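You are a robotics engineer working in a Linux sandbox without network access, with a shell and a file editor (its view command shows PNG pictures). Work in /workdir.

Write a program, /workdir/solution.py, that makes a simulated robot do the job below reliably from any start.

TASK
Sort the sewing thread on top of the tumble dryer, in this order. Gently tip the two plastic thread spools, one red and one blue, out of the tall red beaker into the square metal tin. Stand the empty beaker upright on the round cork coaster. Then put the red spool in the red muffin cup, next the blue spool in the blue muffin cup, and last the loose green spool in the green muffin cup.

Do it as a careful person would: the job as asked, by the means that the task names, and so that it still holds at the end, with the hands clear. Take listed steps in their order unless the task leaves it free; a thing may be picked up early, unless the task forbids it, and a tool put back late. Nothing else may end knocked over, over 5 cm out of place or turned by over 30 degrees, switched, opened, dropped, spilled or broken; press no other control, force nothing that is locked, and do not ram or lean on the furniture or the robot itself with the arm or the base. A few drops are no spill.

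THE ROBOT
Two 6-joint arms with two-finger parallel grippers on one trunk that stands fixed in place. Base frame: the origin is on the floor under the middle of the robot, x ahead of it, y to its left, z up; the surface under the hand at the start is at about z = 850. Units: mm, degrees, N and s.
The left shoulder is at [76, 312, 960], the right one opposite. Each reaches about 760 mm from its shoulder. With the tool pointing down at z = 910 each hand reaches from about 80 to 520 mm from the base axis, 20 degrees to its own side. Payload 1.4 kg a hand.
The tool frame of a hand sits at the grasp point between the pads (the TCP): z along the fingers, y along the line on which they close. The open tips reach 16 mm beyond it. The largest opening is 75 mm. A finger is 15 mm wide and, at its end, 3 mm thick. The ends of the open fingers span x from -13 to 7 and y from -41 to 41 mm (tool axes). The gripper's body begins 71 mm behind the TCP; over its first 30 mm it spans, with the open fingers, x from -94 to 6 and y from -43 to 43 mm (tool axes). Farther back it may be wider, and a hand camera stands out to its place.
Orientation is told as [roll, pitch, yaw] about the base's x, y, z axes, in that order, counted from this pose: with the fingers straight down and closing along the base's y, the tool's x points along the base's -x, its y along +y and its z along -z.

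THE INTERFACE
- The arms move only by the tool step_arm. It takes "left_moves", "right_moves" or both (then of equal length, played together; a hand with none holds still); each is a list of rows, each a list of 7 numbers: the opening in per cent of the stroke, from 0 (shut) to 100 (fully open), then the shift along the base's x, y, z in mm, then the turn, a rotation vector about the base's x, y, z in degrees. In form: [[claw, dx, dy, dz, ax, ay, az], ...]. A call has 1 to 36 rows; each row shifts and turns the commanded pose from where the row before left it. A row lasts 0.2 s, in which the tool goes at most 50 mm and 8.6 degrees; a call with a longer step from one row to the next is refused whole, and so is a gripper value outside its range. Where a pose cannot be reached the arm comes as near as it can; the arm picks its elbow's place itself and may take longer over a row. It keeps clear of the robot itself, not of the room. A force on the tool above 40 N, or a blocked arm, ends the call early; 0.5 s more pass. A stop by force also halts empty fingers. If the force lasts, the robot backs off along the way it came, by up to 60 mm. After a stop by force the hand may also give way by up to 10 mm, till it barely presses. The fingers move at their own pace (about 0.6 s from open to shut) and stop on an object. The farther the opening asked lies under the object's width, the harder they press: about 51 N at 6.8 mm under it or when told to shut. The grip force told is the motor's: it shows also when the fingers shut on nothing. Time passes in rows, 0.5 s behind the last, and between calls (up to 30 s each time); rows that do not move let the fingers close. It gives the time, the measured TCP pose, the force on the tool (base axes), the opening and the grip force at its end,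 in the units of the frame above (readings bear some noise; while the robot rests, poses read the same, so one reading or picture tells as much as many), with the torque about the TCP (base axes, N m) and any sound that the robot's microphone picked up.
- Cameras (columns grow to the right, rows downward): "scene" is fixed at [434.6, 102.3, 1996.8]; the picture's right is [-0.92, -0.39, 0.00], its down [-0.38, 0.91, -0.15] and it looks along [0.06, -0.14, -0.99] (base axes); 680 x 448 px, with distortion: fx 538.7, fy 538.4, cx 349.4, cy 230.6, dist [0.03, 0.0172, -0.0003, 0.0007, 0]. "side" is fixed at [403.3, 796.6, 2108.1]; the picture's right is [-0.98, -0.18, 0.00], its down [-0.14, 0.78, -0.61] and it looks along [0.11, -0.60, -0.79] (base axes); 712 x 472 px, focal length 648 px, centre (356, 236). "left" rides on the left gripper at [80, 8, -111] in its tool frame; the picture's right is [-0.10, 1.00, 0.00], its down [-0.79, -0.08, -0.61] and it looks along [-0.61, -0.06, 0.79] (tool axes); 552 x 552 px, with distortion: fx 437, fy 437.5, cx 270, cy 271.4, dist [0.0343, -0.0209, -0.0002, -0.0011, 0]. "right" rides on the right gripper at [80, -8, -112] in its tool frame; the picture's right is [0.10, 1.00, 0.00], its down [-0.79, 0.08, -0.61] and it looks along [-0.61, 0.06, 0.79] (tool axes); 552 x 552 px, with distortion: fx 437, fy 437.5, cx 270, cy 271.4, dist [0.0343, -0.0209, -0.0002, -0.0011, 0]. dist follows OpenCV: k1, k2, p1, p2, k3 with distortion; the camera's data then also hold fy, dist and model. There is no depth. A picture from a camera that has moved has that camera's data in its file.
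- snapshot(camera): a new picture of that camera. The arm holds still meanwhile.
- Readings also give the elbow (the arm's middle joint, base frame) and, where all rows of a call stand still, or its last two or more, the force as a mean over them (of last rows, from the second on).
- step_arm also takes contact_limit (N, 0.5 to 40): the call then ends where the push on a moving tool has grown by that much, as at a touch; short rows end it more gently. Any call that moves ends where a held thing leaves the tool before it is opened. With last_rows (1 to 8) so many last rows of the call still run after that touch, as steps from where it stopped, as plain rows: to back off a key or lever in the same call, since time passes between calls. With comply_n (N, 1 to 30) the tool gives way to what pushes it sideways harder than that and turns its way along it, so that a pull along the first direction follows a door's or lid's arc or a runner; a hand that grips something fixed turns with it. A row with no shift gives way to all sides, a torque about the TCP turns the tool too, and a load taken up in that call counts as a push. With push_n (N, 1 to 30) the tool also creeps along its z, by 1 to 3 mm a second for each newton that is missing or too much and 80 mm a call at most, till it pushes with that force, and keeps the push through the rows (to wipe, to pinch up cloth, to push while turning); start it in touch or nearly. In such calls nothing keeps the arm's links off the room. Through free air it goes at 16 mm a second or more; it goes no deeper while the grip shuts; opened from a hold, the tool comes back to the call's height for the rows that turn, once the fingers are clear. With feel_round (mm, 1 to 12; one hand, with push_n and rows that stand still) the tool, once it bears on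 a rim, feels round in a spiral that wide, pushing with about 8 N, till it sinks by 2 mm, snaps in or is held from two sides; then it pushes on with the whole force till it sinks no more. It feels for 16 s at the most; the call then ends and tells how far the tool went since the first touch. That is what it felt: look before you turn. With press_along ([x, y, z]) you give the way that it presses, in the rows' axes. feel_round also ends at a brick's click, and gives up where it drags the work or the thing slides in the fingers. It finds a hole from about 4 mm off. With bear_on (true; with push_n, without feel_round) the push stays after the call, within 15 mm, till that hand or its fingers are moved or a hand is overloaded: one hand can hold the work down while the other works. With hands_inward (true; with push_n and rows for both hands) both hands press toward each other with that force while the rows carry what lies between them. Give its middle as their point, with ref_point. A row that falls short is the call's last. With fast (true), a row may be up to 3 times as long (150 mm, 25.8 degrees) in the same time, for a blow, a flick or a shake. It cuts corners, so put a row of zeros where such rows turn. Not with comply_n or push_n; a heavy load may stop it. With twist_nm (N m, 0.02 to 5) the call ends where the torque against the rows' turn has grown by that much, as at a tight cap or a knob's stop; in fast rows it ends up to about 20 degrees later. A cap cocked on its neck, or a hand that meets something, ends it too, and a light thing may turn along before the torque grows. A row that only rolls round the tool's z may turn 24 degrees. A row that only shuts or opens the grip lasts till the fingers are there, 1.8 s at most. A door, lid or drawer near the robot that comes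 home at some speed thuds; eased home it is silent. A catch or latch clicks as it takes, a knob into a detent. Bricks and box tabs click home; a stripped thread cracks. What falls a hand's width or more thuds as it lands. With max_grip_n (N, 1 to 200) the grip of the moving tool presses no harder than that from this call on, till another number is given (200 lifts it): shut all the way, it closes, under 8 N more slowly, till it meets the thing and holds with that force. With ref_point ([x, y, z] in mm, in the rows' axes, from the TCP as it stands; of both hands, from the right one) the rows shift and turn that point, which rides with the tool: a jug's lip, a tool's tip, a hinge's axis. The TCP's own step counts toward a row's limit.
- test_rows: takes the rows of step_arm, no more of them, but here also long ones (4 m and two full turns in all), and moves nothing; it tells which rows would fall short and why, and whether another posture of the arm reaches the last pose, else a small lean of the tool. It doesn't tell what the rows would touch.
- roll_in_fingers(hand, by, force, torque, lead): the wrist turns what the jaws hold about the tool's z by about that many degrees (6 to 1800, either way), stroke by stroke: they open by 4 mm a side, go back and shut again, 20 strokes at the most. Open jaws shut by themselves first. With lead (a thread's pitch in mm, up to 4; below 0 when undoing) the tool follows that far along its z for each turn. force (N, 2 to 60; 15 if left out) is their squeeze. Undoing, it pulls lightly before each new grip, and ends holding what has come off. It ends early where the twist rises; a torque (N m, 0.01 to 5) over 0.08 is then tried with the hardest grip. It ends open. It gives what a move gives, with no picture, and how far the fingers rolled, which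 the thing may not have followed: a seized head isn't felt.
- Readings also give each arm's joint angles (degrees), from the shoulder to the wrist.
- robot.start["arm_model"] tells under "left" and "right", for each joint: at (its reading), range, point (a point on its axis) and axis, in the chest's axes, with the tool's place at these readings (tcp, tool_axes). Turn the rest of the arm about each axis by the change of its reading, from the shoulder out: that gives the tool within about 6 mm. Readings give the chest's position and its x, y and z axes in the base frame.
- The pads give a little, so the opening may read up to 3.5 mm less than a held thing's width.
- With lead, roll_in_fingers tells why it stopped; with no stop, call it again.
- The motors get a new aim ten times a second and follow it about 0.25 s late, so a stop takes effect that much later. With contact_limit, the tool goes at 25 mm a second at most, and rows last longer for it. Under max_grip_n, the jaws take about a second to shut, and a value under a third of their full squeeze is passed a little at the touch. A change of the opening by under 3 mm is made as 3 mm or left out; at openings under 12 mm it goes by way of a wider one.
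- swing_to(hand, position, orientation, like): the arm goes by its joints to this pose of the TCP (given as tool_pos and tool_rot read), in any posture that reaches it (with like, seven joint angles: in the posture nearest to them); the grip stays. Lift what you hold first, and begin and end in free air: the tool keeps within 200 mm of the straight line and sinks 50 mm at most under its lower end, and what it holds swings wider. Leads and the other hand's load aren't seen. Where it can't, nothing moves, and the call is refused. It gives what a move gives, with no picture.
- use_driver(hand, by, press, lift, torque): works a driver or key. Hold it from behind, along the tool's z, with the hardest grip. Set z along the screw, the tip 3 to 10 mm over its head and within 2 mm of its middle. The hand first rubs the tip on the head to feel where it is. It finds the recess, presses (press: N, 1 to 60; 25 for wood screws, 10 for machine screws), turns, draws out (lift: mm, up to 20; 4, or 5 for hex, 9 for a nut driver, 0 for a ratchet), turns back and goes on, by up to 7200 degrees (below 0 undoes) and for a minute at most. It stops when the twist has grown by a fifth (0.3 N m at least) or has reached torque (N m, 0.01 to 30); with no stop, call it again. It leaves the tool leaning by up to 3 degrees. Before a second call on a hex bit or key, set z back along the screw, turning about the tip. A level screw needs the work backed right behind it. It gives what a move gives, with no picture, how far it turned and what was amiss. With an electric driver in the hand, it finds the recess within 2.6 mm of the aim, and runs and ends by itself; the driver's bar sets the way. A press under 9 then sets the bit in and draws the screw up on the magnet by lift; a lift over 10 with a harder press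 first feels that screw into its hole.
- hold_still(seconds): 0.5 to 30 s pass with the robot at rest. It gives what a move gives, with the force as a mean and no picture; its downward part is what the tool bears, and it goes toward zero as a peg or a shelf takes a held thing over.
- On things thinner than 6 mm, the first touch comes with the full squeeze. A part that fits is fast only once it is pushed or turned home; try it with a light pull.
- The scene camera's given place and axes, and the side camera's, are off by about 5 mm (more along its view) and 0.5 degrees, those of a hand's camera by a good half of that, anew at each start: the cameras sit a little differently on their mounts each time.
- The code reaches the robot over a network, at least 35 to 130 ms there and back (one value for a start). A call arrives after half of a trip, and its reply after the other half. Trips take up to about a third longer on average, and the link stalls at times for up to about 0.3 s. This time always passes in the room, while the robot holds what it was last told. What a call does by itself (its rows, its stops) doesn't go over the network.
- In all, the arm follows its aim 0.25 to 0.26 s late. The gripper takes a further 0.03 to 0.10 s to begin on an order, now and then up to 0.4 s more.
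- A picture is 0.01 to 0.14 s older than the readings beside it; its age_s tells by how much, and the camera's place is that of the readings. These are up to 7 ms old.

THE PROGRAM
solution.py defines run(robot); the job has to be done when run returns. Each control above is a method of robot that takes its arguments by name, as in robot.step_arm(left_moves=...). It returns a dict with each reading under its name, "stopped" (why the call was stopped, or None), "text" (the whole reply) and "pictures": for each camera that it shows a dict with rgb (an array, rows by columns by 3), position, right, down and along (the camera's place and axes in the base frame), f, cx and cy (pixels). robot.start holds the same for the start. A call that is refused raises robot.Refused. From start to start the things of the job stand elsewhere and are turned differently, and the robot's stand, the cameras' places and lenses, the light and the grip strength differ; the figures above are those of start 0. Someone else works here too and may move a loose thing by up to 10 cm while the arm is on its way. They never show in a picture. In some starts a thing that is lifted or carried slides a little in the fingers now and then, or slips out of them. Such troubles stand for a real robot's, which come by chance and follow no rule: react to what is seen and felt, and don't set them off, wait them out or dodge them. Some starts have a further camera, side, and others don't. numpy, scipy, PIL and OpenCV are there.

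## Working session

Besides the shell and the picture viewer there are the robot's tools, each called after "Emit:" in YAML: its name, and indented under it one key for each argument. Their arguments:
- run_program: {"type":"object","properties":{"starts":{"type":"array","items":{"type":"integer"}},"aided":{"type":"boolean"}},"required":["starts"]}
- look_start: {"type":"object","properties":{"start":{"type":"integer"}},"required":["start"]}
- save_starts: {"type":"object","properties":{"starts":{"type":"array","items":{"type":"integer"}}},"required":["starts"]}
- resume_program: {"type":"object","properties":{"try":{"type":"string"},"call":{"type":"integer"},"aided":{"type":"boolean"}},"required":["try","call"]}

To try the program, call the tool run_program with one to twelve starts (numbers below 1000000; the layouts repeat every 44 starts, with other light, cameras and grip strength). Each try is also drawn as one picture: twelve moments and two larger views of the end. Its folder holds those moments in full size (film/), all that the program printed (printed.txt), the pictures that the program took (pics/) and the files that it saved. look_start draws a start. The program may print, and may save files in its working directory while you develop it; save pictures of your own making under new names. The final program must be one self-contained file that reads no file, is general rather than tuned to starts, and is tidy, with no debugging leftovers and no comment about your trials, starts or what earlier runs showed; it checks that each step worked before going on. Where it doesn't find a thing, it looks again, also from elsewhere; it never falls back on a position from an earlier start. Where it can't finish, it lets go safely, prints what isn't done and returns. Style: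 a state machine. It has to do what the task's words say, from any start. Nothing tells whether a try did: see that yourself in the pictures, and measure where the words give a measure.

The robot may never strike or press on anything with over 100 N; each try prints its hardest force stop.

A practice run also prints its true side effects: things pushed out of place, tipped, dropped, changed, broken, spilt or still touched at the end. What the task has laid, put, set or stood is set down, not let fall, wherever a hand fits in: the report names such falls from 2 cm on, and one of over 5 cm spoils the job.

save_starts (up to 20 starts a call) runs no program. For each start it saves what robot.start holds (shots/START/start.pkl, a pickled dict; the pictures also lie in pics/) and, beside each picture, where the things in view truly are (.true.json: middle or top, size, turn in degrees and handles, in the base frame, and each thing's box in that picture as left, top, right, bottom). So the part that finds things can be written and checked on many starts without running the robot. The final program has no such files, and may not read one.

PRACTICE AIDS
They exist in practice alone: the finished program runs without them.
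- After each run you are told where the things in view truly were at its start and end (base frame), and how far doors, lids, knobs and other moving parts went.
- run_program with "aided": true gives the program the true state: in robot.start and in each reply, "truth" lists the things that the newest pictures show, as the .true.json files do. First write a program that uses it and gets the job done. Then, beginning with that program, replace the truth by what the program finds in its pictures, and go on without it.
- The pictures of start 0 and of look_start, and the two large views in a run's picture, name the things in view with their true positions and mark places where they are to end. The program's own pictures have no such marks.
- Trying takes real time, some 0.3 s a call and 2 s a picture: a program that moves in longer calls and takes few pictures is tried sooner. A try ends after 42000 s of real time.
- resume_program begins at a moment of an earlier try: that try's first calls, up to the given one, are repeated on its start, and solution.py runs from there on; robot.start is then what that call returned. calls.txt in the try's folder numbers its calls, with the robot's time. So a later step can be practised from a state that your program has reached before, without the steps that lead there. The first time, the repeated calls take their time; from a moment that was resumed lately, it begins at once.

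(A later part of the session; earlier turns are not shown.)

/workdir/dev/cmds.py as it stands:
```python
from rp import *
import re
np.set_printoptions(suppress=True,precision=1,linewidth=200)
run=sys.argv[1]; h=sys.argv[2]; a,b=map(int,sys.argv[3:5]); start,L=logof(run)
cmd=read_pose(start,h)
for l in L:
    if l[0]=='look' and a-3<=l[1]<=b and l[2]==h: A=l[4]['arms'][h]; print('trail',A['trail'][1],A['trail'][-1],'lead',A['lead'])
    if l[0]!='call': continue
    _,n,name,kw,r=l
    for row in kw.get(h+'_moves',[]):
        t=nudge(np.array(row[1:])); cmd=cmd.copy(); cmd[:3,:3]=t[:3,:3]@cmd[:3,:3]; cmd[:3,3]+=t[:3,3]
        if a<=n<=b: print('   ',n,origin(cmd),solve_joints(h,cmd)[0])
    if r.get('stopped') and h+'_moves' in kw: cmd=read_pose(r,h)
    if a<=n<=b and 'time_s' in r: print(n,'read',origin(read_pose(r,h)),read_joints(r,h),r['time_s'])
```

```bash
cd /workdir && cat src/p6_planner.py
```

```text
# ----------------------------------------------------------------------------------------------
# Planning: clear paths, viewpoints, grips, the pour and places to set things down
# ----------------------------------------------------------------------------------------------

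AMPLE, BATCH = 30.0, 400
COUNTER_HEIGHT = 66.0
# Heights are known best, so room above a floor counts several times; a lying spool rolls aside.
FLOOR_EASE, SHOVE = 4.0, 6.0
GRIP_DEPTH, RELEASE, PRESS, RAKE_STROKE = 6.0, 6.0, 2.5, 28.0
RUN_OUT, RUN_WORTH, SLIDING_TILT = 150.0, 0.25, 112.0
HOME = np.array([285.0, 300.0, TOP + 200.0])
RAISE = np.array([0.0, -1.0, 0.0, 1.0, 0.0, 0.0])
Move = namedtuple("Move", "pose joints way sequel room merit gap")


class Planner:
    """Chooses among many candidate poses by reach, clearance and merit."""

    def __init__(self, scene):
        self.scene = scene
        self.outlooks = {}

    def room_at(self, points, radii, skip=()):
        """Distance of balls from the top, the counter beside it and the things, up to AMPLE."""
        height = points[..., 2] - TOP - radii
        counter = outside(self.scene.counter_edge - points[..., 1], points[..., 2] - TOP - COUNTER_HEIGHT)
        room = np.minimum(np.minimum(FLOOR_EASE * height, counter - radii), AMPLE)
        radii = np.broadcast_to(radii, room.shape)
        for thing in self.scene.things:
            if thing.located and thing not in skip:
                pose = self.scene.pose(thing)
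                corners = moved(pose, SKETCH[thing.kind])
                gaps = np.maximum(corners.min(0) - points, points - corners.max(0))
                near = np.maximum(np.maximum(gaps[..., 0], gaps[..., 1]), gaps[..., 2]) < np.maximum(room, 0) + radii
                local = moved(inverse(pose), points[near])
                distance = distance_to(thing.kind, local) - radii[near]
                if thing is self.scene.tin:
                    distance = np.minimum(distance, np.maximum(FLOOR_EASE * (height[near] - TIN_WALL), beyond_tin_wall(local)))
                elif thing.kind == "spool" and thing.lying:
                    shoved = distance_to("spool", np.abs(local) + [0.0, SHOVE, 0.0]) - radii[near]
                    distance = np.maximum(distance, np.minimum(0.3 * shoved, shoved))
                room[near] = np.minimum(room[near], distance)
        return room

    def room(self, arm, joints, balls, skip=()):
        """Least clearance of the hand, its load and the forearm at each set of joint angles."""
        hand = moved(self.scene.tool(arm.hand, joints), balls[:, :3])
        _, elbow, forearm, wrist, _ = map(origin, arm_frames(arm.hand, joints))
        links = np.stack([(elbow + forearm) / 2, (elbow + 3 * forearm) / 4, forearm, wrist], -2)
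        radii = np.r_[balls[:, 3], np.full(4, 48.0)]
        points = np.concatenate([hand, links], -2)
        other_hand = norm(points - (HOME + [-30.0, 10.0, 60.0]) * [1, -SIDE[arm.hand], 1]) - radii - 140.0
        return np.minimum(self.room_at(points, radii, skip), other_hand).min(-1)

    def ascent(self, arm, joints, balls):
        """Ever higher postures above a first one, as far as the way up is clear, and the room at each."""
        chain, rooms = [joints], [self.room(arm, joints[None], balls)[0]]
        for rise in (25.0, 25.0, 30.0, 40.0, 50.0, 60.0):
            upright, possible = self.scene.joints(arm.hand, shift(rise * UP) @ self.scene.tool(arm.hand, chain[-1]))
            reared = np.clip(chain[-1] + rise / 6 * RAISE, np.minimum(JOINT_LOW, joints), np.maximum(JOINT_HIGH, joints))
            higher = upright if possible and upright[2] > EASY_ELBOW else reared
            room = self.room(arm, dense([chain[-1], higher], 1.0), balls)
            if room.min() < min(rooms[0] - 2.0, 6.0):
                break
            chain.append(higher)
            rooms.append(room[-1])
        return chain, np.array(rooms)

    def route(self, arm, goal, gap=None):
        """The shortest clear path to a goal among those that rise first and sink last, or None."""
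        balls = arm.balls(gap)
        (up, up_rooms), (down, down_rooms) = self.ascent(arm, arm.joints, balls), self.ascent(arm, goal, balls)
        for i, j in sorted(np.ndindex(len(up), len(down)), key=sum):
            path = dense([up[i], down[j]], 1.2)
            tool = origin(tool_pose(arm.hand, path))
            need = np.minimum(up_rooms[i] + 0.25 * norm(tool - tool[0]), down_rooms[j] + 0.25 * norm(tool - tool[-1]))
            if (self.room(arm, path, balls) >= np.minimum(need - 1.0, 20.0)).all():
                return up[1:i + 1] + down[j::-1]
        return None

    def way_out(self, arm, offsets, skip=()):
        """Joint angles at the first of some offsets of the tool to which the way is as clear as any."""
        joints, possible = self.scene.joints(arm.hand, shift(np.array(offsets)) @ arm.pose)
        goals = [*joints[possible], arm.joints + 6 * RAISE]
        rooms = [self.room(arm, dense([arm.joints, goal], 0.5), arm.balls(), skip).clip(None, 5.0) for goal in goals]
        scores = [room.min() + room[len(room) // 3:].min() - 0.3 * rank for rank, room in enumerate(rooms)]
        return goals[np.argmax(scores - 0.8 * strain(np.array(goals)))]

    def moves(self, arm, poses, merit, balls, need, entries=None, sequel=(), skip=(), enough=10.0, gap=None):
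        """Yields the poses that can be had, best first.

        Each comes with the first clear way in among entries(pose), which are chains of offsets,
        and with the joint angles for the offsets of the sequel, which has to be clear as well.
        """
        joints, reachable = self.scene.joints(arm.hand, poses)
        lined_up = ramp(norm(norm(poses[:, :3, :3] - arm.pose[:3, :3])), 0.14, 0.07)
        merit = merit - 1.5 * strain(joints) - 0.01 * norm(joints - arm.joints) + 2.0 * lined_up
        order = np.flatnonzero(reachable)
        order = order[np.argsort(-merit[order])]
        waiting = []
        for first in range(0, len(order), BATCH):
            batch = order[first:first + BATCH]
            batch = batch[self.room(arm, joints[batch], balls[::-7], skip) >= need]
            room = self.room(arm, joints[batch], balls, skip)
            waiting += [(merit[i] + min(r, enough), i, r) for i, r in zip(batch, room) if r >= need]
            waiting.sort()
            rivals = merit[order[first + BATCH]] + enough if first + BATCH < len(order) else -np.inf
            while waiting and waiting[-1][0] >= rivals:
                worth, index, clearance = waiting.pop()
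                for entry in entries(poses[index]) if entries else [[0 * UP]]:
                    way, possible = self.scene.joints(arm.hand, shift(np.array([*entry, 0 * UP, *sequel])) @ poses[index])
                    possible &= way[:, 2] > min(joints[index, 2] - 2, EASY_ELBOW)
                    if possible.all() and self.room(arm, dense(way), balls, skip).min() >= min(clearance - 1, need + 2):
                        yield Move(poses[index], joints[index], way[:len(entry)], way[len(entry) + 1:], clearance, worth, gap)
                        break

    def sight_room(self, cameras, target):
        """How far the lines from a target to some cameras keep from whatever else might hide it."""
        rays = target + unit(cameras - target)[:, None] * np.arange(25.0, 140.0, 4.0)[:, None]
        aimed_at = [thing for thing in self.scene.things if thing.located and thing is not self.scene.tin
                    and norm(self.scene.spot(thing) - target[:2]) < 10]
        return self.room_at(rays, 0.0, aimed_at).min(-1)

    def lookout(self, arm, move, thing):
        """Joint angles at or somewhat behind a move's entry from which the hand's camera sees a spool."""
        if thing.kind != "spool":
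            return move.way[0]
        entry, target = self.scene.tool(arm.hand, move.way[0]), origin(self.scene.pose(thing))
        poses = entry @ shift(0.0, 0.0, np.arange(0.0, -101.0, -20.0))
        joints, possible = self.scene.joints(arm.hand, poses)
        clear = self.room(arm, joints, arm.balls(move.gap)) > min(move.room, 3.0)
        usable = np.cumprod(possible & clear & (joints[:, 2] > EASY_ELBOW))
        view = self.sight_room(origin(poses @ self.scene.eye(arm.hand)), target).clip(None, 11.0)
        return joints[np.argmax(usable * (view + 20 - 0.3 * np.arange(len(poses))))]

    def viewpoints(self, arm, target, distance, avoid=()):
        """Places from which the hand's camera has a target in the free upper half of its picture."""
        heading, pitch, roll, away = grid(np.arange(-45, 46, 15), np.arange(40, 91, 8), [-35, 0, 35],
                                          distance * np.array([0.85, 1.0, 1.2, 1.5, 1.9]))
        eye = self.scene.eye(arm.hand)
        turned = aim(bearing(arm.hand, target) + heading, pitch, roll)
        sight = moved(turned, eye[:3, :3].T[2:] - 0.22 * eye[:3, :3].T[1:2])[:, 0]
        cameras = target - unit(sight) * away[:, None]
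        poses = shift(cameras - origin(turned @ eye)) @ turned
        steep = np.degrees(np.arcsin(-unit(sight)[:, 2]))
        merit = (0.25 * np.minimum(steep, 55) - 12 * np.abs(np.log(away / distance)) - 0.02 * np.abs(roll)
                 + 0.6 * np.minimum(self.sight_room(cameras, target), 18))
        for earlier in avoid:
            merit -= 20 * ramp(norm(cameras - earlier), 130.0, 30.0)
        return self.moves(arm, poses, merit, arm.balls(), 25.0)

    def beaker_grips(self, arm):
        """Side grips on the beaker's lower half, as level as the camera beneath the hand allows."""
        foot = origin(self.scene.pose(self.scene.beaker))
        heading, pitch, height = grid(np.arange(-45, 46, 5), [22, 24, 26, 29], [52, 56, 60, 64])
        poses = shift(foot + height[:, None] * UP) @ aim(bearing(arm.hand, foot) + heading, pitch)
        palm = distance_to("beaker", moved(shift(-foot) @ poses, PALM)).min(-1)
        merit = 2 * np.minimum(palm, 5.0) - 0.4 * pitch - 0.25 * height - 0.05 * np.abs(heading)
        return self.moves(arm, poses, merit, hand_balls(STROKE), 3.0, skip=[self.scene.beaker], enough=16.0,
                          gap=STROKE, entries=lambda pose: [np.outer([-62, -30], unit(pose[:3, 2] * [1, 1, k])) for k in (0.5, 1)])

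    def beaker_stands(self, arm, foot):
        """Poses that stand the held beaker with its foot at a point; it leans a little if the hand needs the room."""
        facing = np.degrees(np.arctan2(*inverse(arm.hold)[1::-1, 2]))
        heading, lean = grid(np.arange(-60.0, 61.0, 5.0), [0.0, 2.0, 4.0, 7.0, 10.0])
        poses = (shift(foot + np.outer(BEAKER_FOOT * np.sin(np.radians(lean)), UP)) @ turn(2, bearing(arm.hand, foot) + heading)
                 @ turn(1, lean) @ turn(2, -facing) @ inverse(arm.hold))
        return self.moves(arm, poses, -0.05 * np.abs(heading) - 1.5 * lean, arm.balls(touch=12.0), 0.0, enough=14.0,
                          entries=lambda pose: [[11 * UP]])

    def relief(self, margin):
        """Heights of everything on the top, grown by a margin, in cells of 2 mm."""
        x, y = np.meshgrid(np.arange(0.0, 1200.0, 2.0), np.arange(-700.0, 700.0, 2.0), indexing="ij")
        heights = np.where(y > self.scene.counter_edge - margin, COUNTER_HEIGHT, 0.0)
        for thing in self.scene.things:
            if thing.located:
                pose = self.scene.pose(thing)
                corners = moved(pose, SKETCH[thing.kind])
                if thing is self.scene.tin:
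                    beyond = beyond_tin_wall(moved(inverse(pose), np.stack([x, y, 0 * x], -1)))
                    heights = np.maximum(heights, (beyond < 0) * TIN_WALL)
                    covered = np.abs(beyond + TIN_WALL / 2) < margin + TIN_WALL / 2
                else:
                    covered = np.hypot(x - pose[0, 3], y - pose[1, 3]) < norm(corners[:, :2] - pose[:2, 3]).max() + margin
                heights = np.maximum(heights, covered * (corners[:, 2].max() - TOP))
        return TOP + heights + margin

    def pours(self, arm, tilts):
        """Yields joint paths that roll the held beaker through the tilts over the tin, its lip low."""
        relief, balls, tin = self.relief(7.0), arm.balls(), self.scene.pose(self.scene.tin)
        big = balls[balls[:, 3] > 0]
        points = np.vstack([balls[::2, :3], (big[:, None, :3] + 0.7 * big[:, None, 3:] * CUBE).reshape(-1, 3)])

        def lowered(turned, lip, spot):
            """Tool poses with the lip over the spot and as low as there is room for, and the lip's height."""
            poses = shift(spot - np.einsum("...ij,...j->...i", turned[..., :3, :3], lip)) @ turned
            placed = moved(poses, points)
            cells = ((placed[..., :2] + [1.0, 701.0]) / 2).astype(int).clip(0, np.array(relief.shape) - 1)
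            rise = (relief[cells[..., 0], cells[..., 1]] - placed[..., 2]).max(-1)
            return shift(rise[..., None] * UP) @ poses, rise

        heading, pitch, way = grid(bearing(arm.hand, origin(tin)) + np.arange(-72, 73, 8), np.arange(-5, 41, 5), [-1, 1])
        rolls = np.arange(0.0, 181.0, 2.0)
        reached = np.maximum.accumulate(tilt(aim(0.0, pitch[:, None], way[:, None] * rolls) @ arm.hold), 1)
        rolls = way[:, None] * np.array([np.interp(tilts, row, rolls) for row in reached])
        turned = aim(heading[:, None], pitch[:, None], rolls)[reached[:, -1] > tilts[-1]]
        beaker = turned[:, -1] @ arm.hold
        lips = moved(arm.hold, BEAKER_HEIGHT * UP - BEAKER_MOUTH * unit(beaker[:, 2, :3] * [1, 1, 0]))
        which, across, down = grid(np.arange(len(turned)), np.arange(-56, 57, 14), np.arange(-56, 57, 14))
        spots = moved(tin, np.c_[across, down, 0 * across])
        fan = moved(turn(2, [-25, 0, 25]), unit(beaker[which, :3, 2] * [1, 1, 0]) @ tin[:3, :3])[..., :2]
        run = ((TIN_HALF - np.sign(fan) * np.c_[across, down]) / (np.abs(fan) + 1e-6)).min(-1).clip(None, RUN_OUT).mean(0)
        ends = spots + 60 * unit(beaker[which, :3, 2] * [1, 1, 0])
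        reach = norm(ends[:, :2] - arm_foot("right")[:2])
        hopeful = run > 0.6 * RUN_OUT
        which, spots, run, reach = which[hopeful], spots[hopeful], run[hopeful], reach[hopeful]
        poses, last = lowered(turned[which, -1], lips[which], spots)
        early = lowered(turned[which, np.searchsorted(tilts, SLIDING_TILT)], lips[which], spots)[1]
        joints, reachable = self.scene.joints(arm.hand, poses)
        merit = (RUN_WORTH * run - 0.4 * np.maximum(early, last) - 0.1 * last - 0.15 * np.maximum(reach - 570, 0)
                 - 0.03 * np.abs(joints[:, 4] - 90) - 4 * ramp(joints[:, 2], 55.0, 30.0))
        for i in np.argsort(-merit)[reachable[np.argsort(-merit)]][:300]:
            poses, rise = lowered(turned[which[i]], lips[which[i]], spots[i])
            spare = np.maximum.accumulate((rise + 15 * ramp(tilts, 100, 60))[::-1])[::-1] - rise
            joints, reachable = self.scene.joints(arm.hand, shift(spare[:, None] * UP) @ poses)
            if reachable.all() and joints[:, 2].min() > EASY_ELBOW:
                yield joints

    def tin_shift(self, reach):
        """The shift that brings the tin's middle nearest to a reach from the right arm, as far as there is room."""
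        scene, foot = self.scene, arm_foot("right") * [1, 1, 0]
        pose = scene.pose(scene.tin)
        others = [thing for thing in scene.things if thing.located and not scene.in_tin(thing)]
        front = min([pose[0, 3] - 40, *(moved(scene.pose(thing), SKETCH[thing.kind])[:, 0].min() for thing in others)])
        inside = [thing for thing in scene.things if thing not in others]
        shifts = ring(1.0, 0.0, 36)[:, None] * np.arange(0.0, 261.0, 10.0)[:, None]
        room = self.room_at(moved(pose, tin_rim(20.0)) + shifts[..., None, :], 0.0, inside).min(-1)
        middles = origin(pose) * [1, 1, 0] + shifts
        free = np.cumprod((room >= np.minimum(room[:, :1] - 0.5, 14.0)) & (middles[..., 0] >= front + 40), 1)
        cost = np.maximum(norm(middles - foot) - reach, 0) + 0.3 * norm(shifts) + 0.5 * np.abs(shifts[..., 1]) + 1e3 * (1 - free)
        return shifts.reshape(-1, 3)[cost.argmin()]

    def tin_drags(self, arm, offset):
        """Pinches on the tin's wall by which it can be slid by an offset."""
        pose = self.scene.pose(self.scene.tin)
        wall, place, way, pitch, depth = grid([0, 90, 180, 270], np.arange(-80, 81, 8), [90, -90], np.arange(22, 83, 4), [8, 4, 0])
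        poses = pose @ turn(2, wall) @ shift(TIN_HALF - TIN_WALL / 2, place, TIN_HEIGHT - depth) @ aim(way, pitch)
        lever = np.abs(np.cross(unit(offset), origin(poses) - origin(pose))[:, 2])
        for move in self.moves(arm, poses, 0.3 * (depth - 8) - 0.03 * lever, hand_balls(30.0), 3.0, gap=30.0, enough=8.0,
                               entries=lambda at: steep_entries(at, 50.0, 28.0)):
            path, possible = self.scene.joints(arm.hand, shift(along([0 * UP, offset], 12.0)) @ move.pose)
            riders = [thing for thing in self.scene.things if self.scene.in_tin(thing)]
            if possible.all() and self.room(arm, path, hand_balls(0.0), riders).min() > 3.0:
                yield move._replace(sequel=path)

    def spool_grips(self, arm, spool, cup):
        """Yields grips on a spool, best first, rated also by how low they can let it go in a cup."""
        pose, yaw = self.scene.pose(spool), self.scene.belief[spool.name][2]
        floor = moved(pose, SKETCH["spool"])[:, 2].min()
        inward = 8 * unit((origin(self.scene.pose(self.scene.tin)) - origin(pose)) * [1, 1, 0])
        inward *= self.scene.in_tin(spool)
        lengthwise = np.array([1.0, 0.0, 0.0]) if spool.lying else UP

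        def tool(heading, pitch, slide, skew=0.0, lean=0.0, side=0.0):
            return (shift(origin(pose)) @ turn(2, heading) @ shift(np.multiply.outer(slide, lengthwise)) @ turn(2, skew)
                    @ turn(0, lean) @ aim(0.0, pitch) @ shift(0.0, side, -GRIP_DEPTH))

        def grips(width, gap, headings, pitches, slides, skews=(0,), leans=(0,), sides=(0,)):
            outlooks = np.array([[self.outlook(arm, cup, seated(inverse(tool(headings[0], pitch, slide)) @ pose), width)
                                  for slide in slides] for pitch in pitches])
            heading, skew, lean, side, i, j = grid(headings, skews, leans, sides, range(len(pitches)), range(len(slides)))
            poses = tool(heading, np.array(pitches)[i], np.array(slides)[j], skew, lean, side)
            between = np.array(grid([-7.0, 7.0], np.linspace(-gap / 2, gap / 2, 11), [16.0])).T
            rise = np.maximum(floor + 2.0 - moved(poses, between * [1, 1 + 6 / gap, 1])[..., 2].min(-1), 0.0)
            poses = shift(rise[:, None] * UP) @ poses
            shallow = rise * (1.0 if width == thick else 0.5)
            merit = (outlooks[i, j] - 0.05 * np.abs(lean) - 0.08 * np.abs(skew) - 0.1 * np.abs(side) - 0.15 * shallow
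                     - 0.5 * np.maximum(shallow - 4, 0) - 0.06 * np.abs(np.array(slides)[j]))
            usable = (self.room_at(moved(poses, between), 0.0, [spool]).min(-1) > 0) & (shallow < 8) & np.isfinite(merit)
            return self.moves(arm, poses[usable], merit[usable], hand_balls(gap), -0.5, enough=6.0, gap=gap,
                              entries=lambda at: [[far + inward, near] for far, near in steep_entries(at, 48.0, 22.0)])

        thick, long = 2 * SPOOL_FLANGE, 2 * SPOOL_HALF
        if spool.lying:
            pitches, slides, lengthways = np.arange(42, 92, 7), (-6, 0, 6), (yaw, yaw + 180)
            kinds = [grips(thick, thick + 18, lengthways, pitches, slides, (-24, -12, 0, 12, 24), (-10, 0, 10), (-4, 0, 4)),
                     grips(thick, thick + 8, lengthways, pitches, slides, (-20, -10, 0, 10, 20), (-20, -10, 0, 10, 20),
                           (-6, -4, -2, 0, 2, 4, 6)),
                     grips(long, long + 14, (yaw + 90, yaw - 90), pitches, (0,), (-16, -8, 0, 8, 16), (-10, 0, 10), (-3, 0, 3))]
        else:
            headings = bearing(arm.hand, origin(pose)) + np.arange(-90, 91, 15)
            kinds = [grips(thick, gap, headings, np.arange(36, 91, 9), (1, 6, 11)) for gap in (thick + 22, thick + 10)]
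        return merge(*kinds, key=lambda move: -move.merit)

    def outlook(self, arm, cup, hold, width):
        """The merit of the best drop into a cup with a given hold; remembered while the cup stays."""
        spot, known = self.outlooks.get(cup, (np.inf, {}))
        if norm(self.scene.spot(cup) - spot) > 8:
            spot, known = self.outlooks[cup] = self.scene.spot(cup), {}
        key = (*origin(hold).round(), *np.round(20 * hold[:3, 2] * np.sign(hold[:3, 2] @ [0.1, 1, 1])))
        if key not in known:
            known[key] = next((move.merit for move in self.cup_drops(arm, cup, hold, width, rough=True)), -np.inf)
        return known[key]

    def cup_drops(self, arm, cup, hold, width, rough=False):
        """Poses that hold a spool just above a cup's floor, with room to open the fingers."""
        floor = origin(self.scene.pose(cup)) + CUP_FLOOR * UP
        heading, pitch, roll = grid(bearing(arm.hand, floor) + np.array([0] if rough else [-30, -15, 0, 15, 30]),
                                    np.arange(0, 85, 6), np.arange(-60, 61, 30 if rough else 15))
        turned = aim(heading, pitch, roll)
        skin = moved(turned @ hold, SKIN["spool"])
        middle = origin(turned @ hold)
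        low = np.average(skin, 1, np.broadcast_to(np.exp(-skin[..., 2:] / 12), skin.shape))
        anchor = np.c_[(middle + low)[:, :2] / 2, skin[..., 2].min(-1)]
        which, height, short = grid(np.arange(len(turned)), [5, 8, 11, 14, 18, 22, 28, 34, 40], [0, 4, 9, 15])
        back = unit((arm_foot(arm.hand) - floor) * [1, 1, 0])
        poses = shift(floor + height[:, None] * UP + short[:, None] * back - anchor[which]) @ turned[which]
        slant = np.minimum(tilt(turned @ hold), 180 - tilt(turned @ hold))
        rest = SPOOL_FLANGE + (SPOOL_HALF - SPOOL_FLANGE) * ramp(slant, 30, 15)
        fall = poses[:, 2, 3] + (middle[:, 2] - rest)[which] - floor[2]
        merit = -0.15 * fall - 0.55 * np.maximum(fall - 14, 0) - 0.03 * np.abs(roll[which]) - 0.5 * short - 1.5
        balls = np.vstack([hand_balls(width + RELEASE), held_balls("spool", hold)])
        return self.moves(arm, poses, merit, balls, 1.5, entries=lambda at: steep_entries(at, 36.0, 14.0), enough=6.5)

    def freedom(self, spool):
        """Mean free distance round a spool, less what it lies beyond the right arm's easy reach."""
        middle, rays, steps = origin(self.scene.pose(spool)), ring(1.0, 0.0, 16), np.arange(0.0, 57.0, 2.0)
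        extent = ((moved(self.scene.pose(spool), SKETCH["spool"]) - middle) @ rays.T).max(0)
        blocked = self.room_at(middle + rays[:, None] * steps[:, None], 0.0, [spool]) < 1.0
        free = np.where(blocked.any(1), steps[blocked.argmax(1)] - extent, AMPLE).clip(None, AMPLE)
        return free.mean() - 0.2 * max(norm(middle[:2] - arm_foot("right")[:2]) - 600, 0)

    def rake_ways(self, wanted, spools):
        """Spools and directions in which raking them gives the wanted spool more freedom, with that gain."""
        def worth():
            return sum(self.freedom(spool) * (1.0 if spool is wanted else 0.4) for spool in spools)

        belief, now, found = self.scene.belief, worth(), []
        for spool in spools:
            block, place = belief.blocks[spool.name], belief[spool.name]
            for way in moved(turn(2, place[2]), ring(1.0, 0.0, 4 if spool.lying else 8)):
                gains = []
                for share in (0.4, 1.0):
                    belief.mean[block[:2]] = place[:2] + share * RAKE_STROKE * way[:2]
                    gains.append(worth() - now)
                belief.mean[block] = place
                if min(gains) > 0.3:
                    found.append((np.mean(gains), spool, way))
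        return sorted(found, key=lambda option: -option[0])

    def rakes(self, arm, spool, way):
        """Yields poses from which a fingertip, set behind or on a spool, takes it along a direction."""
        pose = self.scene.pose(spool)
        floor, summit = np.sort(moved(pose, SKETCH["spool"])[:, 2])[[0, -1]]

        def top(points):
            x, y, z = np.moveaxis(moved(inverse(pose), points), -1, 0)
            if not spool.lying:
                return np.where(np.hypot(x, y) < SPOOL_FLANGE + 1, summit, floor + 8)
            radius = np.where(np.abs(z) > SPOOL_HALF - 3, SPOOL_FLANGE, SPOOL_WAIST)
            flank = pose[2, 3] + np.sqrt(np.maximum(radius**2 - y**2, 0))
            return np.where((np.abs(y) < radius) & (np.abs(z) < SPOOL_HALF + 1), flank, floor + 8)

        def entries(at, gap):
            over = max(summit + 3 - moved(at, np.vstack(fingers(gap)))[:, 2].min(), 6.0)
            return [[far + 8 * way, near] for far, near in steep_entries(at, over + 24, over)]

        def strokes(gap, finger):
            heading, pitch, lean = grid(bearing(arm.hand, origin(pose)) + np.arange(-75, 76, 12.5), np.arange(38, 87, 8),
                                        np.arange(-24, 25, 12))
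            turned = turn(2, heading) @ turn(0, lean) @ aim(0.0, pitch)
            which, behind, beside = grid(np.arange(len(turned)), [1, 3, 5, 7, 9, 11, 15, 19, 25], [-7, 0, 7])
            corner = moved(turned, np.array([[7.0, finger * gap / 2, 16.0]]))[which, 0]
            poses = shift(origin(pose) - np.outer(behind, way) + np.outer(beside, np.cross(UP, way)) - corner) @ turned[which]
            reachable = self.scene.joints(arm.hand, poses)[1]
            poses, lean = poses[reachable], lean[which][reachable]
            tips = moved(poses, np.vstack(fingers(gap))[np.tile(FINGER[:, 2] > 6, 2)])
            heights = np.array([(top(tips + ahead * way) - tips[..., 2]).max(-1) for ahead in (0, 3, 6, 10)])
            touching = tips[..., 2].min(-1) + heights > floor + 9
            catch = heights.max(0) - heights[0]
            merit = 1.3 * np.minimum(catch, 7.0) + np.minimum(heights[1:] - heights[0], 0.0).mean(0) - 0.03 * np.abs(lean)
            usable = touching.any(0) & (merit > -2.0)
            poses = shift(np.outer(heights[0] - PRESS, UP)) @ poses
            return self.moves(arm, poses[usable], merit[usable], hand_balls(gap), -1.0, lambda at: entries(at, gap),
                              [RAKE_STROKE * way, RAKE_STROKE * way + 30 * UP], [spool], enough=3.0, gap=gap)

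        return merge(strokes(38.0, 1), strokes(38.0, -1), strokes(0.0, 0), key=lambda move: -move.merit)


def steep_entries(pose, far, near):
    """Ways in from straight above, else from farther and farther back along the fingers."""
    return [np.outer([far, near], unit(UP - back * pose[:3, 2])) for back in (0.0, 0.2, 0.5, 1.2)]


def seated(hold):
    """A spool's pose in the tool frame once the pads have centred it and squared it up."""
    axis = hold[:3, 2] * ([0, 1, 0] if abs(hold[1, 2]) > 0.75 else [1, 0, 1])
    return shift(origin(hold) * [1, 0, 1]) @ turn(2, np.degrees(np.arctan2(axis[1], axis[0]))) @ turn(
        1, np.degrees(np.arccos(unit(axis)[2])))
```

```bash
cd /workdir/runs && grep -n -B14 -A3 'STOP' 013_start82/dev.txt | cut -c1-190 | head -60
```

```text
88-  #115 scene: bea rc bc gc coa tin  
89-  #116 side: bea rc gc coa tin  
90-== take_spool #116 t=191.1
91-  #118 right: rc bc gc gs  
92-  #120 right: bc gc gs jump [-0.8 -2.4  0.5] 
93-  #127 in(7) [ 647.6 -242.4  885.9] head -25 pitch 54 lean 0 gap 50 room 11.0 merit -5.5 miss [-1.7 -0.7 -3.1]
94-  #128 close gap 26.3 force 10.6
95-      true spool [ 646 -243  918] yaw 17.0 tilt 0
96-  #130 right: bc gc  hold [-0.1  0.1  8.2 -0.1 18.8  0.1]
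97-== put_spool #130 t=212.6
98-      true spool [ 778 -192  897] yaw 43.0 tilt 28
99-  #132 right: MISSING-gc  
100-      true spool [ 779 -191  904] yaw 43.0 tilt 29
101-  #133 scene: bea rc bc gc coa tin  
102:  #134 STOP stopped in row 2 (right hand): the force on the tool passed its limit at 40 N (the readings are from after the stop); the commanded pose is now the measured one
103-PRINT Setback: the right arm stopped: stopped in row 2 (right hand): the force on the tool passed its limit at 40 N (the readings are from after the stop); the commanded pose is now the 
104-== recover #134 t=217.2
105-      true cup [ 823 -187  865] yaw -139.0 tilt 1
106-      true spool [ 762 -195  960] yaw 43.0 tilt 28
107-      true spool [ 290 -296 1042] yaw 71.0 tilt 1
108-      true spool [ 286 -294 1023] yaw 71.0 tilt 1
109-  #141 scene: bea rc bc gc+4[ 823 -187    0] coa tin  
110-  #142 side: bea rc bc gc coa tin  
111-  #143 left: bea gc coa tin  
112-  #144 right: bea gc coa tin jump [2.  0.6 0.3] hold [ 0.3 -0.8 -5.3  0.5 -7.  -0.4]
113-== put_spool #144 t=230.2
114-      true spool [ 775 -196  874] yaw 45.0 tilt 20
115-      true spool [ 776 -195  878] yaw 44.0 tilt 20
116-      true spool [ 770 -195  885] yaw 44.0 tilt 20
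117:  #147 STOP stopped in row 9 (right hand): the force on the tool passed its limit at 40 N (the readings are from after the stop); the commanded pose is now the measured one
118-PRINT Setback: the right arm stopped: stopped in row 9 (right hand): the force on the tool passed its limit at 40 N (the readings are from after the stop); the commanded pose is now the 
119-== recover #147 t=241.8
120-      true spool [ 774 -194  894] yaw 44.0 tilt 21
```

```bash
cd /workdir && cat src/p5_arm.py
```

```text
# ----------------------------------------------------------------------------------------------
# Moving an arm with soft joints
# ----------------------------------------------------------------------------------------------

# A pace is the greatest step of a row, in mm and in degrees.
BRISK, STEADY, GENTLE, RAKING, TIPPING = (36.0, 7.0), (20.0, 5.0), (7.0, 2.5), (4.0, 2.0), (4.0, 1.0)
# Friction makes each joint trail its command by about this much.
TRAIL = np.array([0.2, 0.64, 0.38, 0.28, 0.3, 0.25])
JOINT_CHOICES = np.array(grid(*[[0.0, 1.0]] * 6)).T


class Setback(Exception):
    """A step did not go as planned, and the state machine has to take stock."""


def dense(knots, spacing=0.6):
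    """Joint angles along a path that is straight in the joints between the knots."""
    return along(knots, spacing)


class Arm:
    """Drives one arm along joint paths, leading each joint by as much as it trails its command."""

    def __init__(self, robot, scene, hand):
        self.robot, self.scene, self.hand = robot, scene, hand
        self.command = read_pose(robot.start, hand)
        self.lead, self.way = np.zeros(6), np.zeros(6)
        self.held, self.hold = None, None
        self.note(robot.start)
        self.claw = min(100.0, 100.0 * self.gap / STROKE)

    def note(self, reply):
        self.joints = read_joints(reply, self.hand)
        self.gap = float(reply[self.hand + "_finger_gap"])

    @property
    def pose(self):
        return self.scene.tool(self.hand, self.joints)

    def is_at(self, joints):
        miss = step_between(tool_pose(self.hand, self.joints), tool_pose(self.hand, joints))
        return norm(miss[:3]) < 16 and norm(miss[3:]) < 5

    def is_behind(self, joints):
        """Whether the tool comes to the pose of the joint angles by going straight ahead."""
        miss = step_between(np.eye(4), inverse(tool_pose(self.hand, self.joints)) @ tool_pose(self.hand, joints))
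        return norm(miss[:2]) < 14 and -10 < miss[2] < 110 and norm(miss[3:]) < 5

    def balls(self, gap=None, touch=0.0):
        """The hand and what it holds, which may sink into other things by touch."""
        balls = hand_balls(self.gap if gap is None else gap)
        return np.vstack([balls, held_balls(self.held.kind, self.hold, -touch)]) if self.held else balls

    def send(self, poses, **options):
        """Commands the poses, one to a row; raises Setback if the robot stops short."""
        for first in range(0, len(poses), 36):
            batch = [self.command, *poses[first:first + 36]]
            rows = [[self.claw, *step_between(a, b).tolist()] for a, b in zip(batch, batch[1:])]
            reply = self.robot.step_arm(**{self.hand + "_moves": rows}, **options)
            self.note(reply)
            self.command = batch[-1]
            trouble = reply.get("stopped") or next((key for key in reply if "out of reach" in key), None)
            if trouble:
                self.command, self.lead, self.way = read_pose(reply, self.hand), np.zeros(6), np.zeros(6)
                raise Setback(f"the {self.hand} arm stopped: {trouble}")

    def follow(self, knots, pace=BRISK, **options):
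        """Eases along a path of joint angles."""
        start = self.joints
        path = dense([start, *knots])
        poses = tool_pose(self.hand, path)
        turns = Rotation.from_matrix(poses[1:, :3, :3] @ np.swapaxes(poses[:-1, :3, :3], 1, 2)).magnitude()
        turns = np.maximum(np.degrees(turns), np.abs(np.diff(path[:, 2])) * (0.6 + ramp(path[1:, 2], 55.0, 30.0)))
        done = np.r_[0.0, np.cumsum(np.maximum(norm(np.diff(origin(poses), axis=0)) / pace[0], turns / pace[1]) + 1e-9)]
        speed = np.minimum(np.arange(1, int(done[-1]) + 4), 3.0)
        speed = np.minimum(speed, speed[::-1])
        speed = np.insert(speed, len(speed) // 2, [speed.max()] * int(speed.sum() < speed.max() * done[-1]))
        stops = np.cumsum(speed) / speed.sum() * done[-1]
        aims = np.stack([np.interp(stops, done, angles) for angles in path.T], -1)
        commands = self.led(aims)
        self.send(self.bridged(tool_pose(self.hand, commands)), **options)
        self.lead = commands[-1] - self.joints

    def led(self, aims):
        """Commands for a series of joint angles: a joint that goes on a little keeps the lead it has."""
        anchor, lead, commands = self.joints, self.lead, []
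        for joints, upcoming in zip(aims, [*aims[1:], aims[-1]]):
            going = np.abs(upcoming - anchor) > 0.04
            way = np.where(going, np.sign(upcoming - anchor), self.way)
            kept = (way == self.way) * np.exp(-np.abs(joints - anchor) ** 2) * np.where(lead * way > TRAIL, 1.0, 0.7)
            lead = np.where(going, way * TRAIL + kept * (lead - way * TRAIL), lead)
            self.way, anchor = way, np.where(going, joints, anchor)
            commands.append(joints + lead)
        return np.array(commands)

    def bridged(self, poses):
        """The poses, with more between any two that lie too far apart for one row."""
        result = [self.command]
        for pose in poses:
            start = result[-1]
            step = step_between(start, pose)
            count = int(max(norm(step[:3]) / 48.0, norm(step[3:]) / 8.3)) + 1
            for share in np.arange(1, count + 1) / count:
                between = nudge(step * share)
                between[:3, :3], between[:3, 3] = between[:3, :3] @ start[:3, :3], origin(between) + origin(start)
                result.append(between)
        return result[1:]

    def settle(self, joints, within, tries=3):
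        """Corrects the tool towards the pose of the joint angles, sparing joints that would have to turn back."""
        weights = np.array([1.0, 1.0, 1.0, 1.3, 1.3, 1.3])
        for _ in range(tries):
            here = tool_pose(self.hand, self.joints)
            miss = weights * step_between(here, tool_pose(self.hand, joints))
            slopes = weights * [step_between(here, pose) for pose in tool_pose(self.hand, self.joints + np.eye(6))]
            used = JOINT_CHOICES[..., None] * slopes
            steps = np.linalg.solve(used @ np.swapaxes(used, 1, 2) + 0.5 * np.eye(6), used @ miss[:, None])[..., 0]
            doubt = np.where(steps * self.way < 0, 0.35, np.minimum(0.05 + 0.3 * np.abs(steps), 0.35)) * JOINT_CHOICES
            step = steps[np.argmin(norm(steps @ slopes - miss) ** 2 + doubt**2 @ norm(slopes) ** 2)]
            if norm(miss[:3]) < within and norm(miss[3:]) < 2.0 or not step.any():
                break
            self.follow([self.joints + step], GENTLE)

    def anchor(self):
        """In free air, sets the robot's own command to ours, from which it parts at a stop."""
        angles = Rotation.from_matrix(self.command[:3, :3] * [-1, 1, -1]).as_euler("xyz", degrees=True)
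        self.note(self.robot.swing_to(hand=self.hand, position=origin(self.command).tolist(), orientation=angles.tolist(),
                                      like=np.insert(self.joints, 2, 0.0).tolist()))

    def wait(self, seconds):
        self.note(self.robot.hold_still(seconds=seconds))

    def open(self, gap=STROKE):
        self.claw = min(100.0, 100.0 * gap / STROKE)
        self.send([self.command] * 2)

    def close(self, force):
        self.claw = 0.0
        self.send([self.command] * 5, max_grip_n=force)
```

```bash
cd /workdir/runs && sed -n 120,150p 013_start82/dev.txt | cut -c1-170; cd ../dev; python3 calls.py 013_start82 128 136;  python3 calls.py 013_start82 145 150; cat calls.py; python3 cmds.py 013_start82 right 131 134
```

```text
      true spool [ 774 -194  894] yaw 44.0 tilt 21
      true cup [ 828 -186  866] yaw -139.0 tilt 0
      true spool [ 287 -294 1042] yaw 72.0 tilt 2
  #154 scene: bea rc bc gc+3[ 828 -188    0] coa tin  
  #155 side: bea rc bc gc coa tin  
  #156 left: bea gc coa tin  
  #157 right: bea gc coa tin  
== put_spool #157 t=254.8
      true spool [ 806 -197  911] yaw 87.0 tilt 45
  #159 right:  
  #160 scene: bea rc bc gc+49[ 827 -181    0] coa tin  
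      true spool [ 808 -186  925] yaw 86.0 tilt 46
      true spool [ 809 -185  929] yaw 86.0 tilt 47
      true spool [ 809 -184  902] yaw 87.0 tilt 46
      true spool [ 812 -184  914] yaw 85.0 tilt 46
      true spool [ 812 -185  892] yaw 85.0 tilt 45
      true spool [ 814 -186  898] yaw 84.0 tilt 46
  #169 in(9) [ 812.3 -183.4  904.6] head 24 pitch 18 lean -42 gap None room 5.6 merit -10.3 miss [2.1 0.9 0.1]
      true spool [ 840 -184  879] yaw 72.0 tilt 40
== check_spool #172 t=280.0
  #174 right: bc gc+7[ 831 -186    0]  
  #175 scene: bea rc bc gc coa tin  
  #176 side: bea rc bc gc coa tin  
== finish #176 t=282.2
  #178 scene: bea rc bc gc coa tin  
  #179 side: bea rc bc gc coa tin  
  #180 left: bea gc coa tin  
PRINT Done.
calls 180 robot time 286.9 real 998 cpu 19
128 step r 5 t 210.0 J [  8.7  48.8  60.2  32.4 108.2  31.5] tcp [ 645.4 -243.1  880.9] F [3.6, 0.9, -0.4] gap 26.3 room -2 [ 4. 13. 16.  0.]
129 step r 10 t 212.6 J [  8.7  48.8  49.4  43.1 108.2  31.5] tcp [ 645.4 -243.1  929.2] F [-10.6, -2.2, -3.0] gap 26.3 room 22 [ 7. 13. 16.  0.]
131 step r 13 t 216.0 J [ 6.7 67.7 31.7  6.9 87.5 17.1] tcp [ 796.3 -192.5  939.3] F [-9.4, -0.8, -1.3] gap 26.3 room 24 [  87.    9. -118.   16.]
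134 step r 3 t 217.2 J [ 6.7 69.5 33.5  8.1 87.4 17.3] tcp [ 788.6 -193.1  898.3] F [16.7, 1.8, 0.3] gap 26.3 room -0 [27.  0. 20. -0.]
135 hold r 0 t 218.3 J [ 6.8 69.  33.4  7.1 87.5 17.3] tcp [ 791.7 -192.1  907.8] F [16.0, 1.8, 0.9] gap 26.3 room 7 [25.  7. 22. -0.]
136 swin r 0 t 219.1 J [ 6.8 69.  33.6  7.  87.5 17.3] tcp [ 791.4 -192.2  907.3] F [14.0, 1.0, 0.9] gap 26.3 room 6 [25.  7. 22. -0.]
145 step r 31 t 237.8 J [ 6.4 66.5 32.9  5.  86.8 17.2] tcp [ 800.8 -194.   950.2] F [-15.8, -2.6, -0.2] gap 26.3 room 26 [  87.    9. -118.   16.]
146 step r 5 t 239.3 J [ 6.6 68.7 36.4  7.  87.1 17.8] tcp [ 786.3 -194.   888.7] F [3.2, -0.1, -1.7] gap 26.3 room -1 [  4. -13.  16.   0.]
147 step r 9 t 241.8 J [ 6.6 68.6 33.   9.2 87.4 17.6] tcp [ 789.5 -194.4  909.3] F [16.0, 1.1, 0.0] gap 26.3 room -1 [25. -8. 19. -0.]
148 hold r 0 t 242.9 J [ 6.5 68.6 33.4  9.  87.2 17.5] tcp [ 789.2 -195.3  907.4] F [4.9, 0.9, -1.1] gap 26.3 room -0 [25.  6. 19. -0.]
149 swin r 0 t 243.7 J [ 6.5 68.3 33.9  8.9 87.2 17.6] tcp [ 788.6 -195.   907.1] F [3.2, 0.1, -2.0] gap 26.3 room 0 [ 22. -13.  23.  -0.]
150 hold r 0 t 244.8 J [ 6.5 68.4 33.8  8.9 87.2 17.6] tcp [ 788.6 -195.   907.3] F [2.4, 0.8, -1.9] gap 26.3 room 1 [25.  6. 19. -0.]
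from rp import *
np.set_printoptions(suppress=True,precision=1,linewidth=200)
run=sys.argv[1]; a,b=map(int,sys.argv[2:4]); start,L=logof(run); st=None
for l in L:
    if l[0]=='look': st=l[4]
    if l[0]=='call' and a<=l[1]<=b and 'time_s' in l[4]:
        r=l[4]; h='left' if 'left_moves' in l[3] else 'right'; sc,arms=restore(start,st); arm=arms[h]; arm.note(r); pl=Planner(sc)
        B=arm.balls(); P=arm.pose; rm=pl.room_at(moved(P,B[:,:3]),B[:,3])
        print(l[1],l[2][:4],h[0],len(l[3].get(h+'_moves',[])),'t',r['time_s'],'J',arm.joints,'tcp',origin(P),'F',r[h+'_ft_force'],'gap',arm.gap,'room %.0f'%rm.min(),B[rm.argmin()].round())Traceback (most recent call last):
  File "/workdir/dev/cmds.py", line 7, in <module>
    if l[0]=='look' and a-3<=l[1]<=b and l[2]==h: A=l[4]['arms'][h]; print('trail',A['trail'][1],A['trail'][-1],'lead',A['lead'])
                                                                                   ~^^^^^^^^^
KeyError: 'trail'
```

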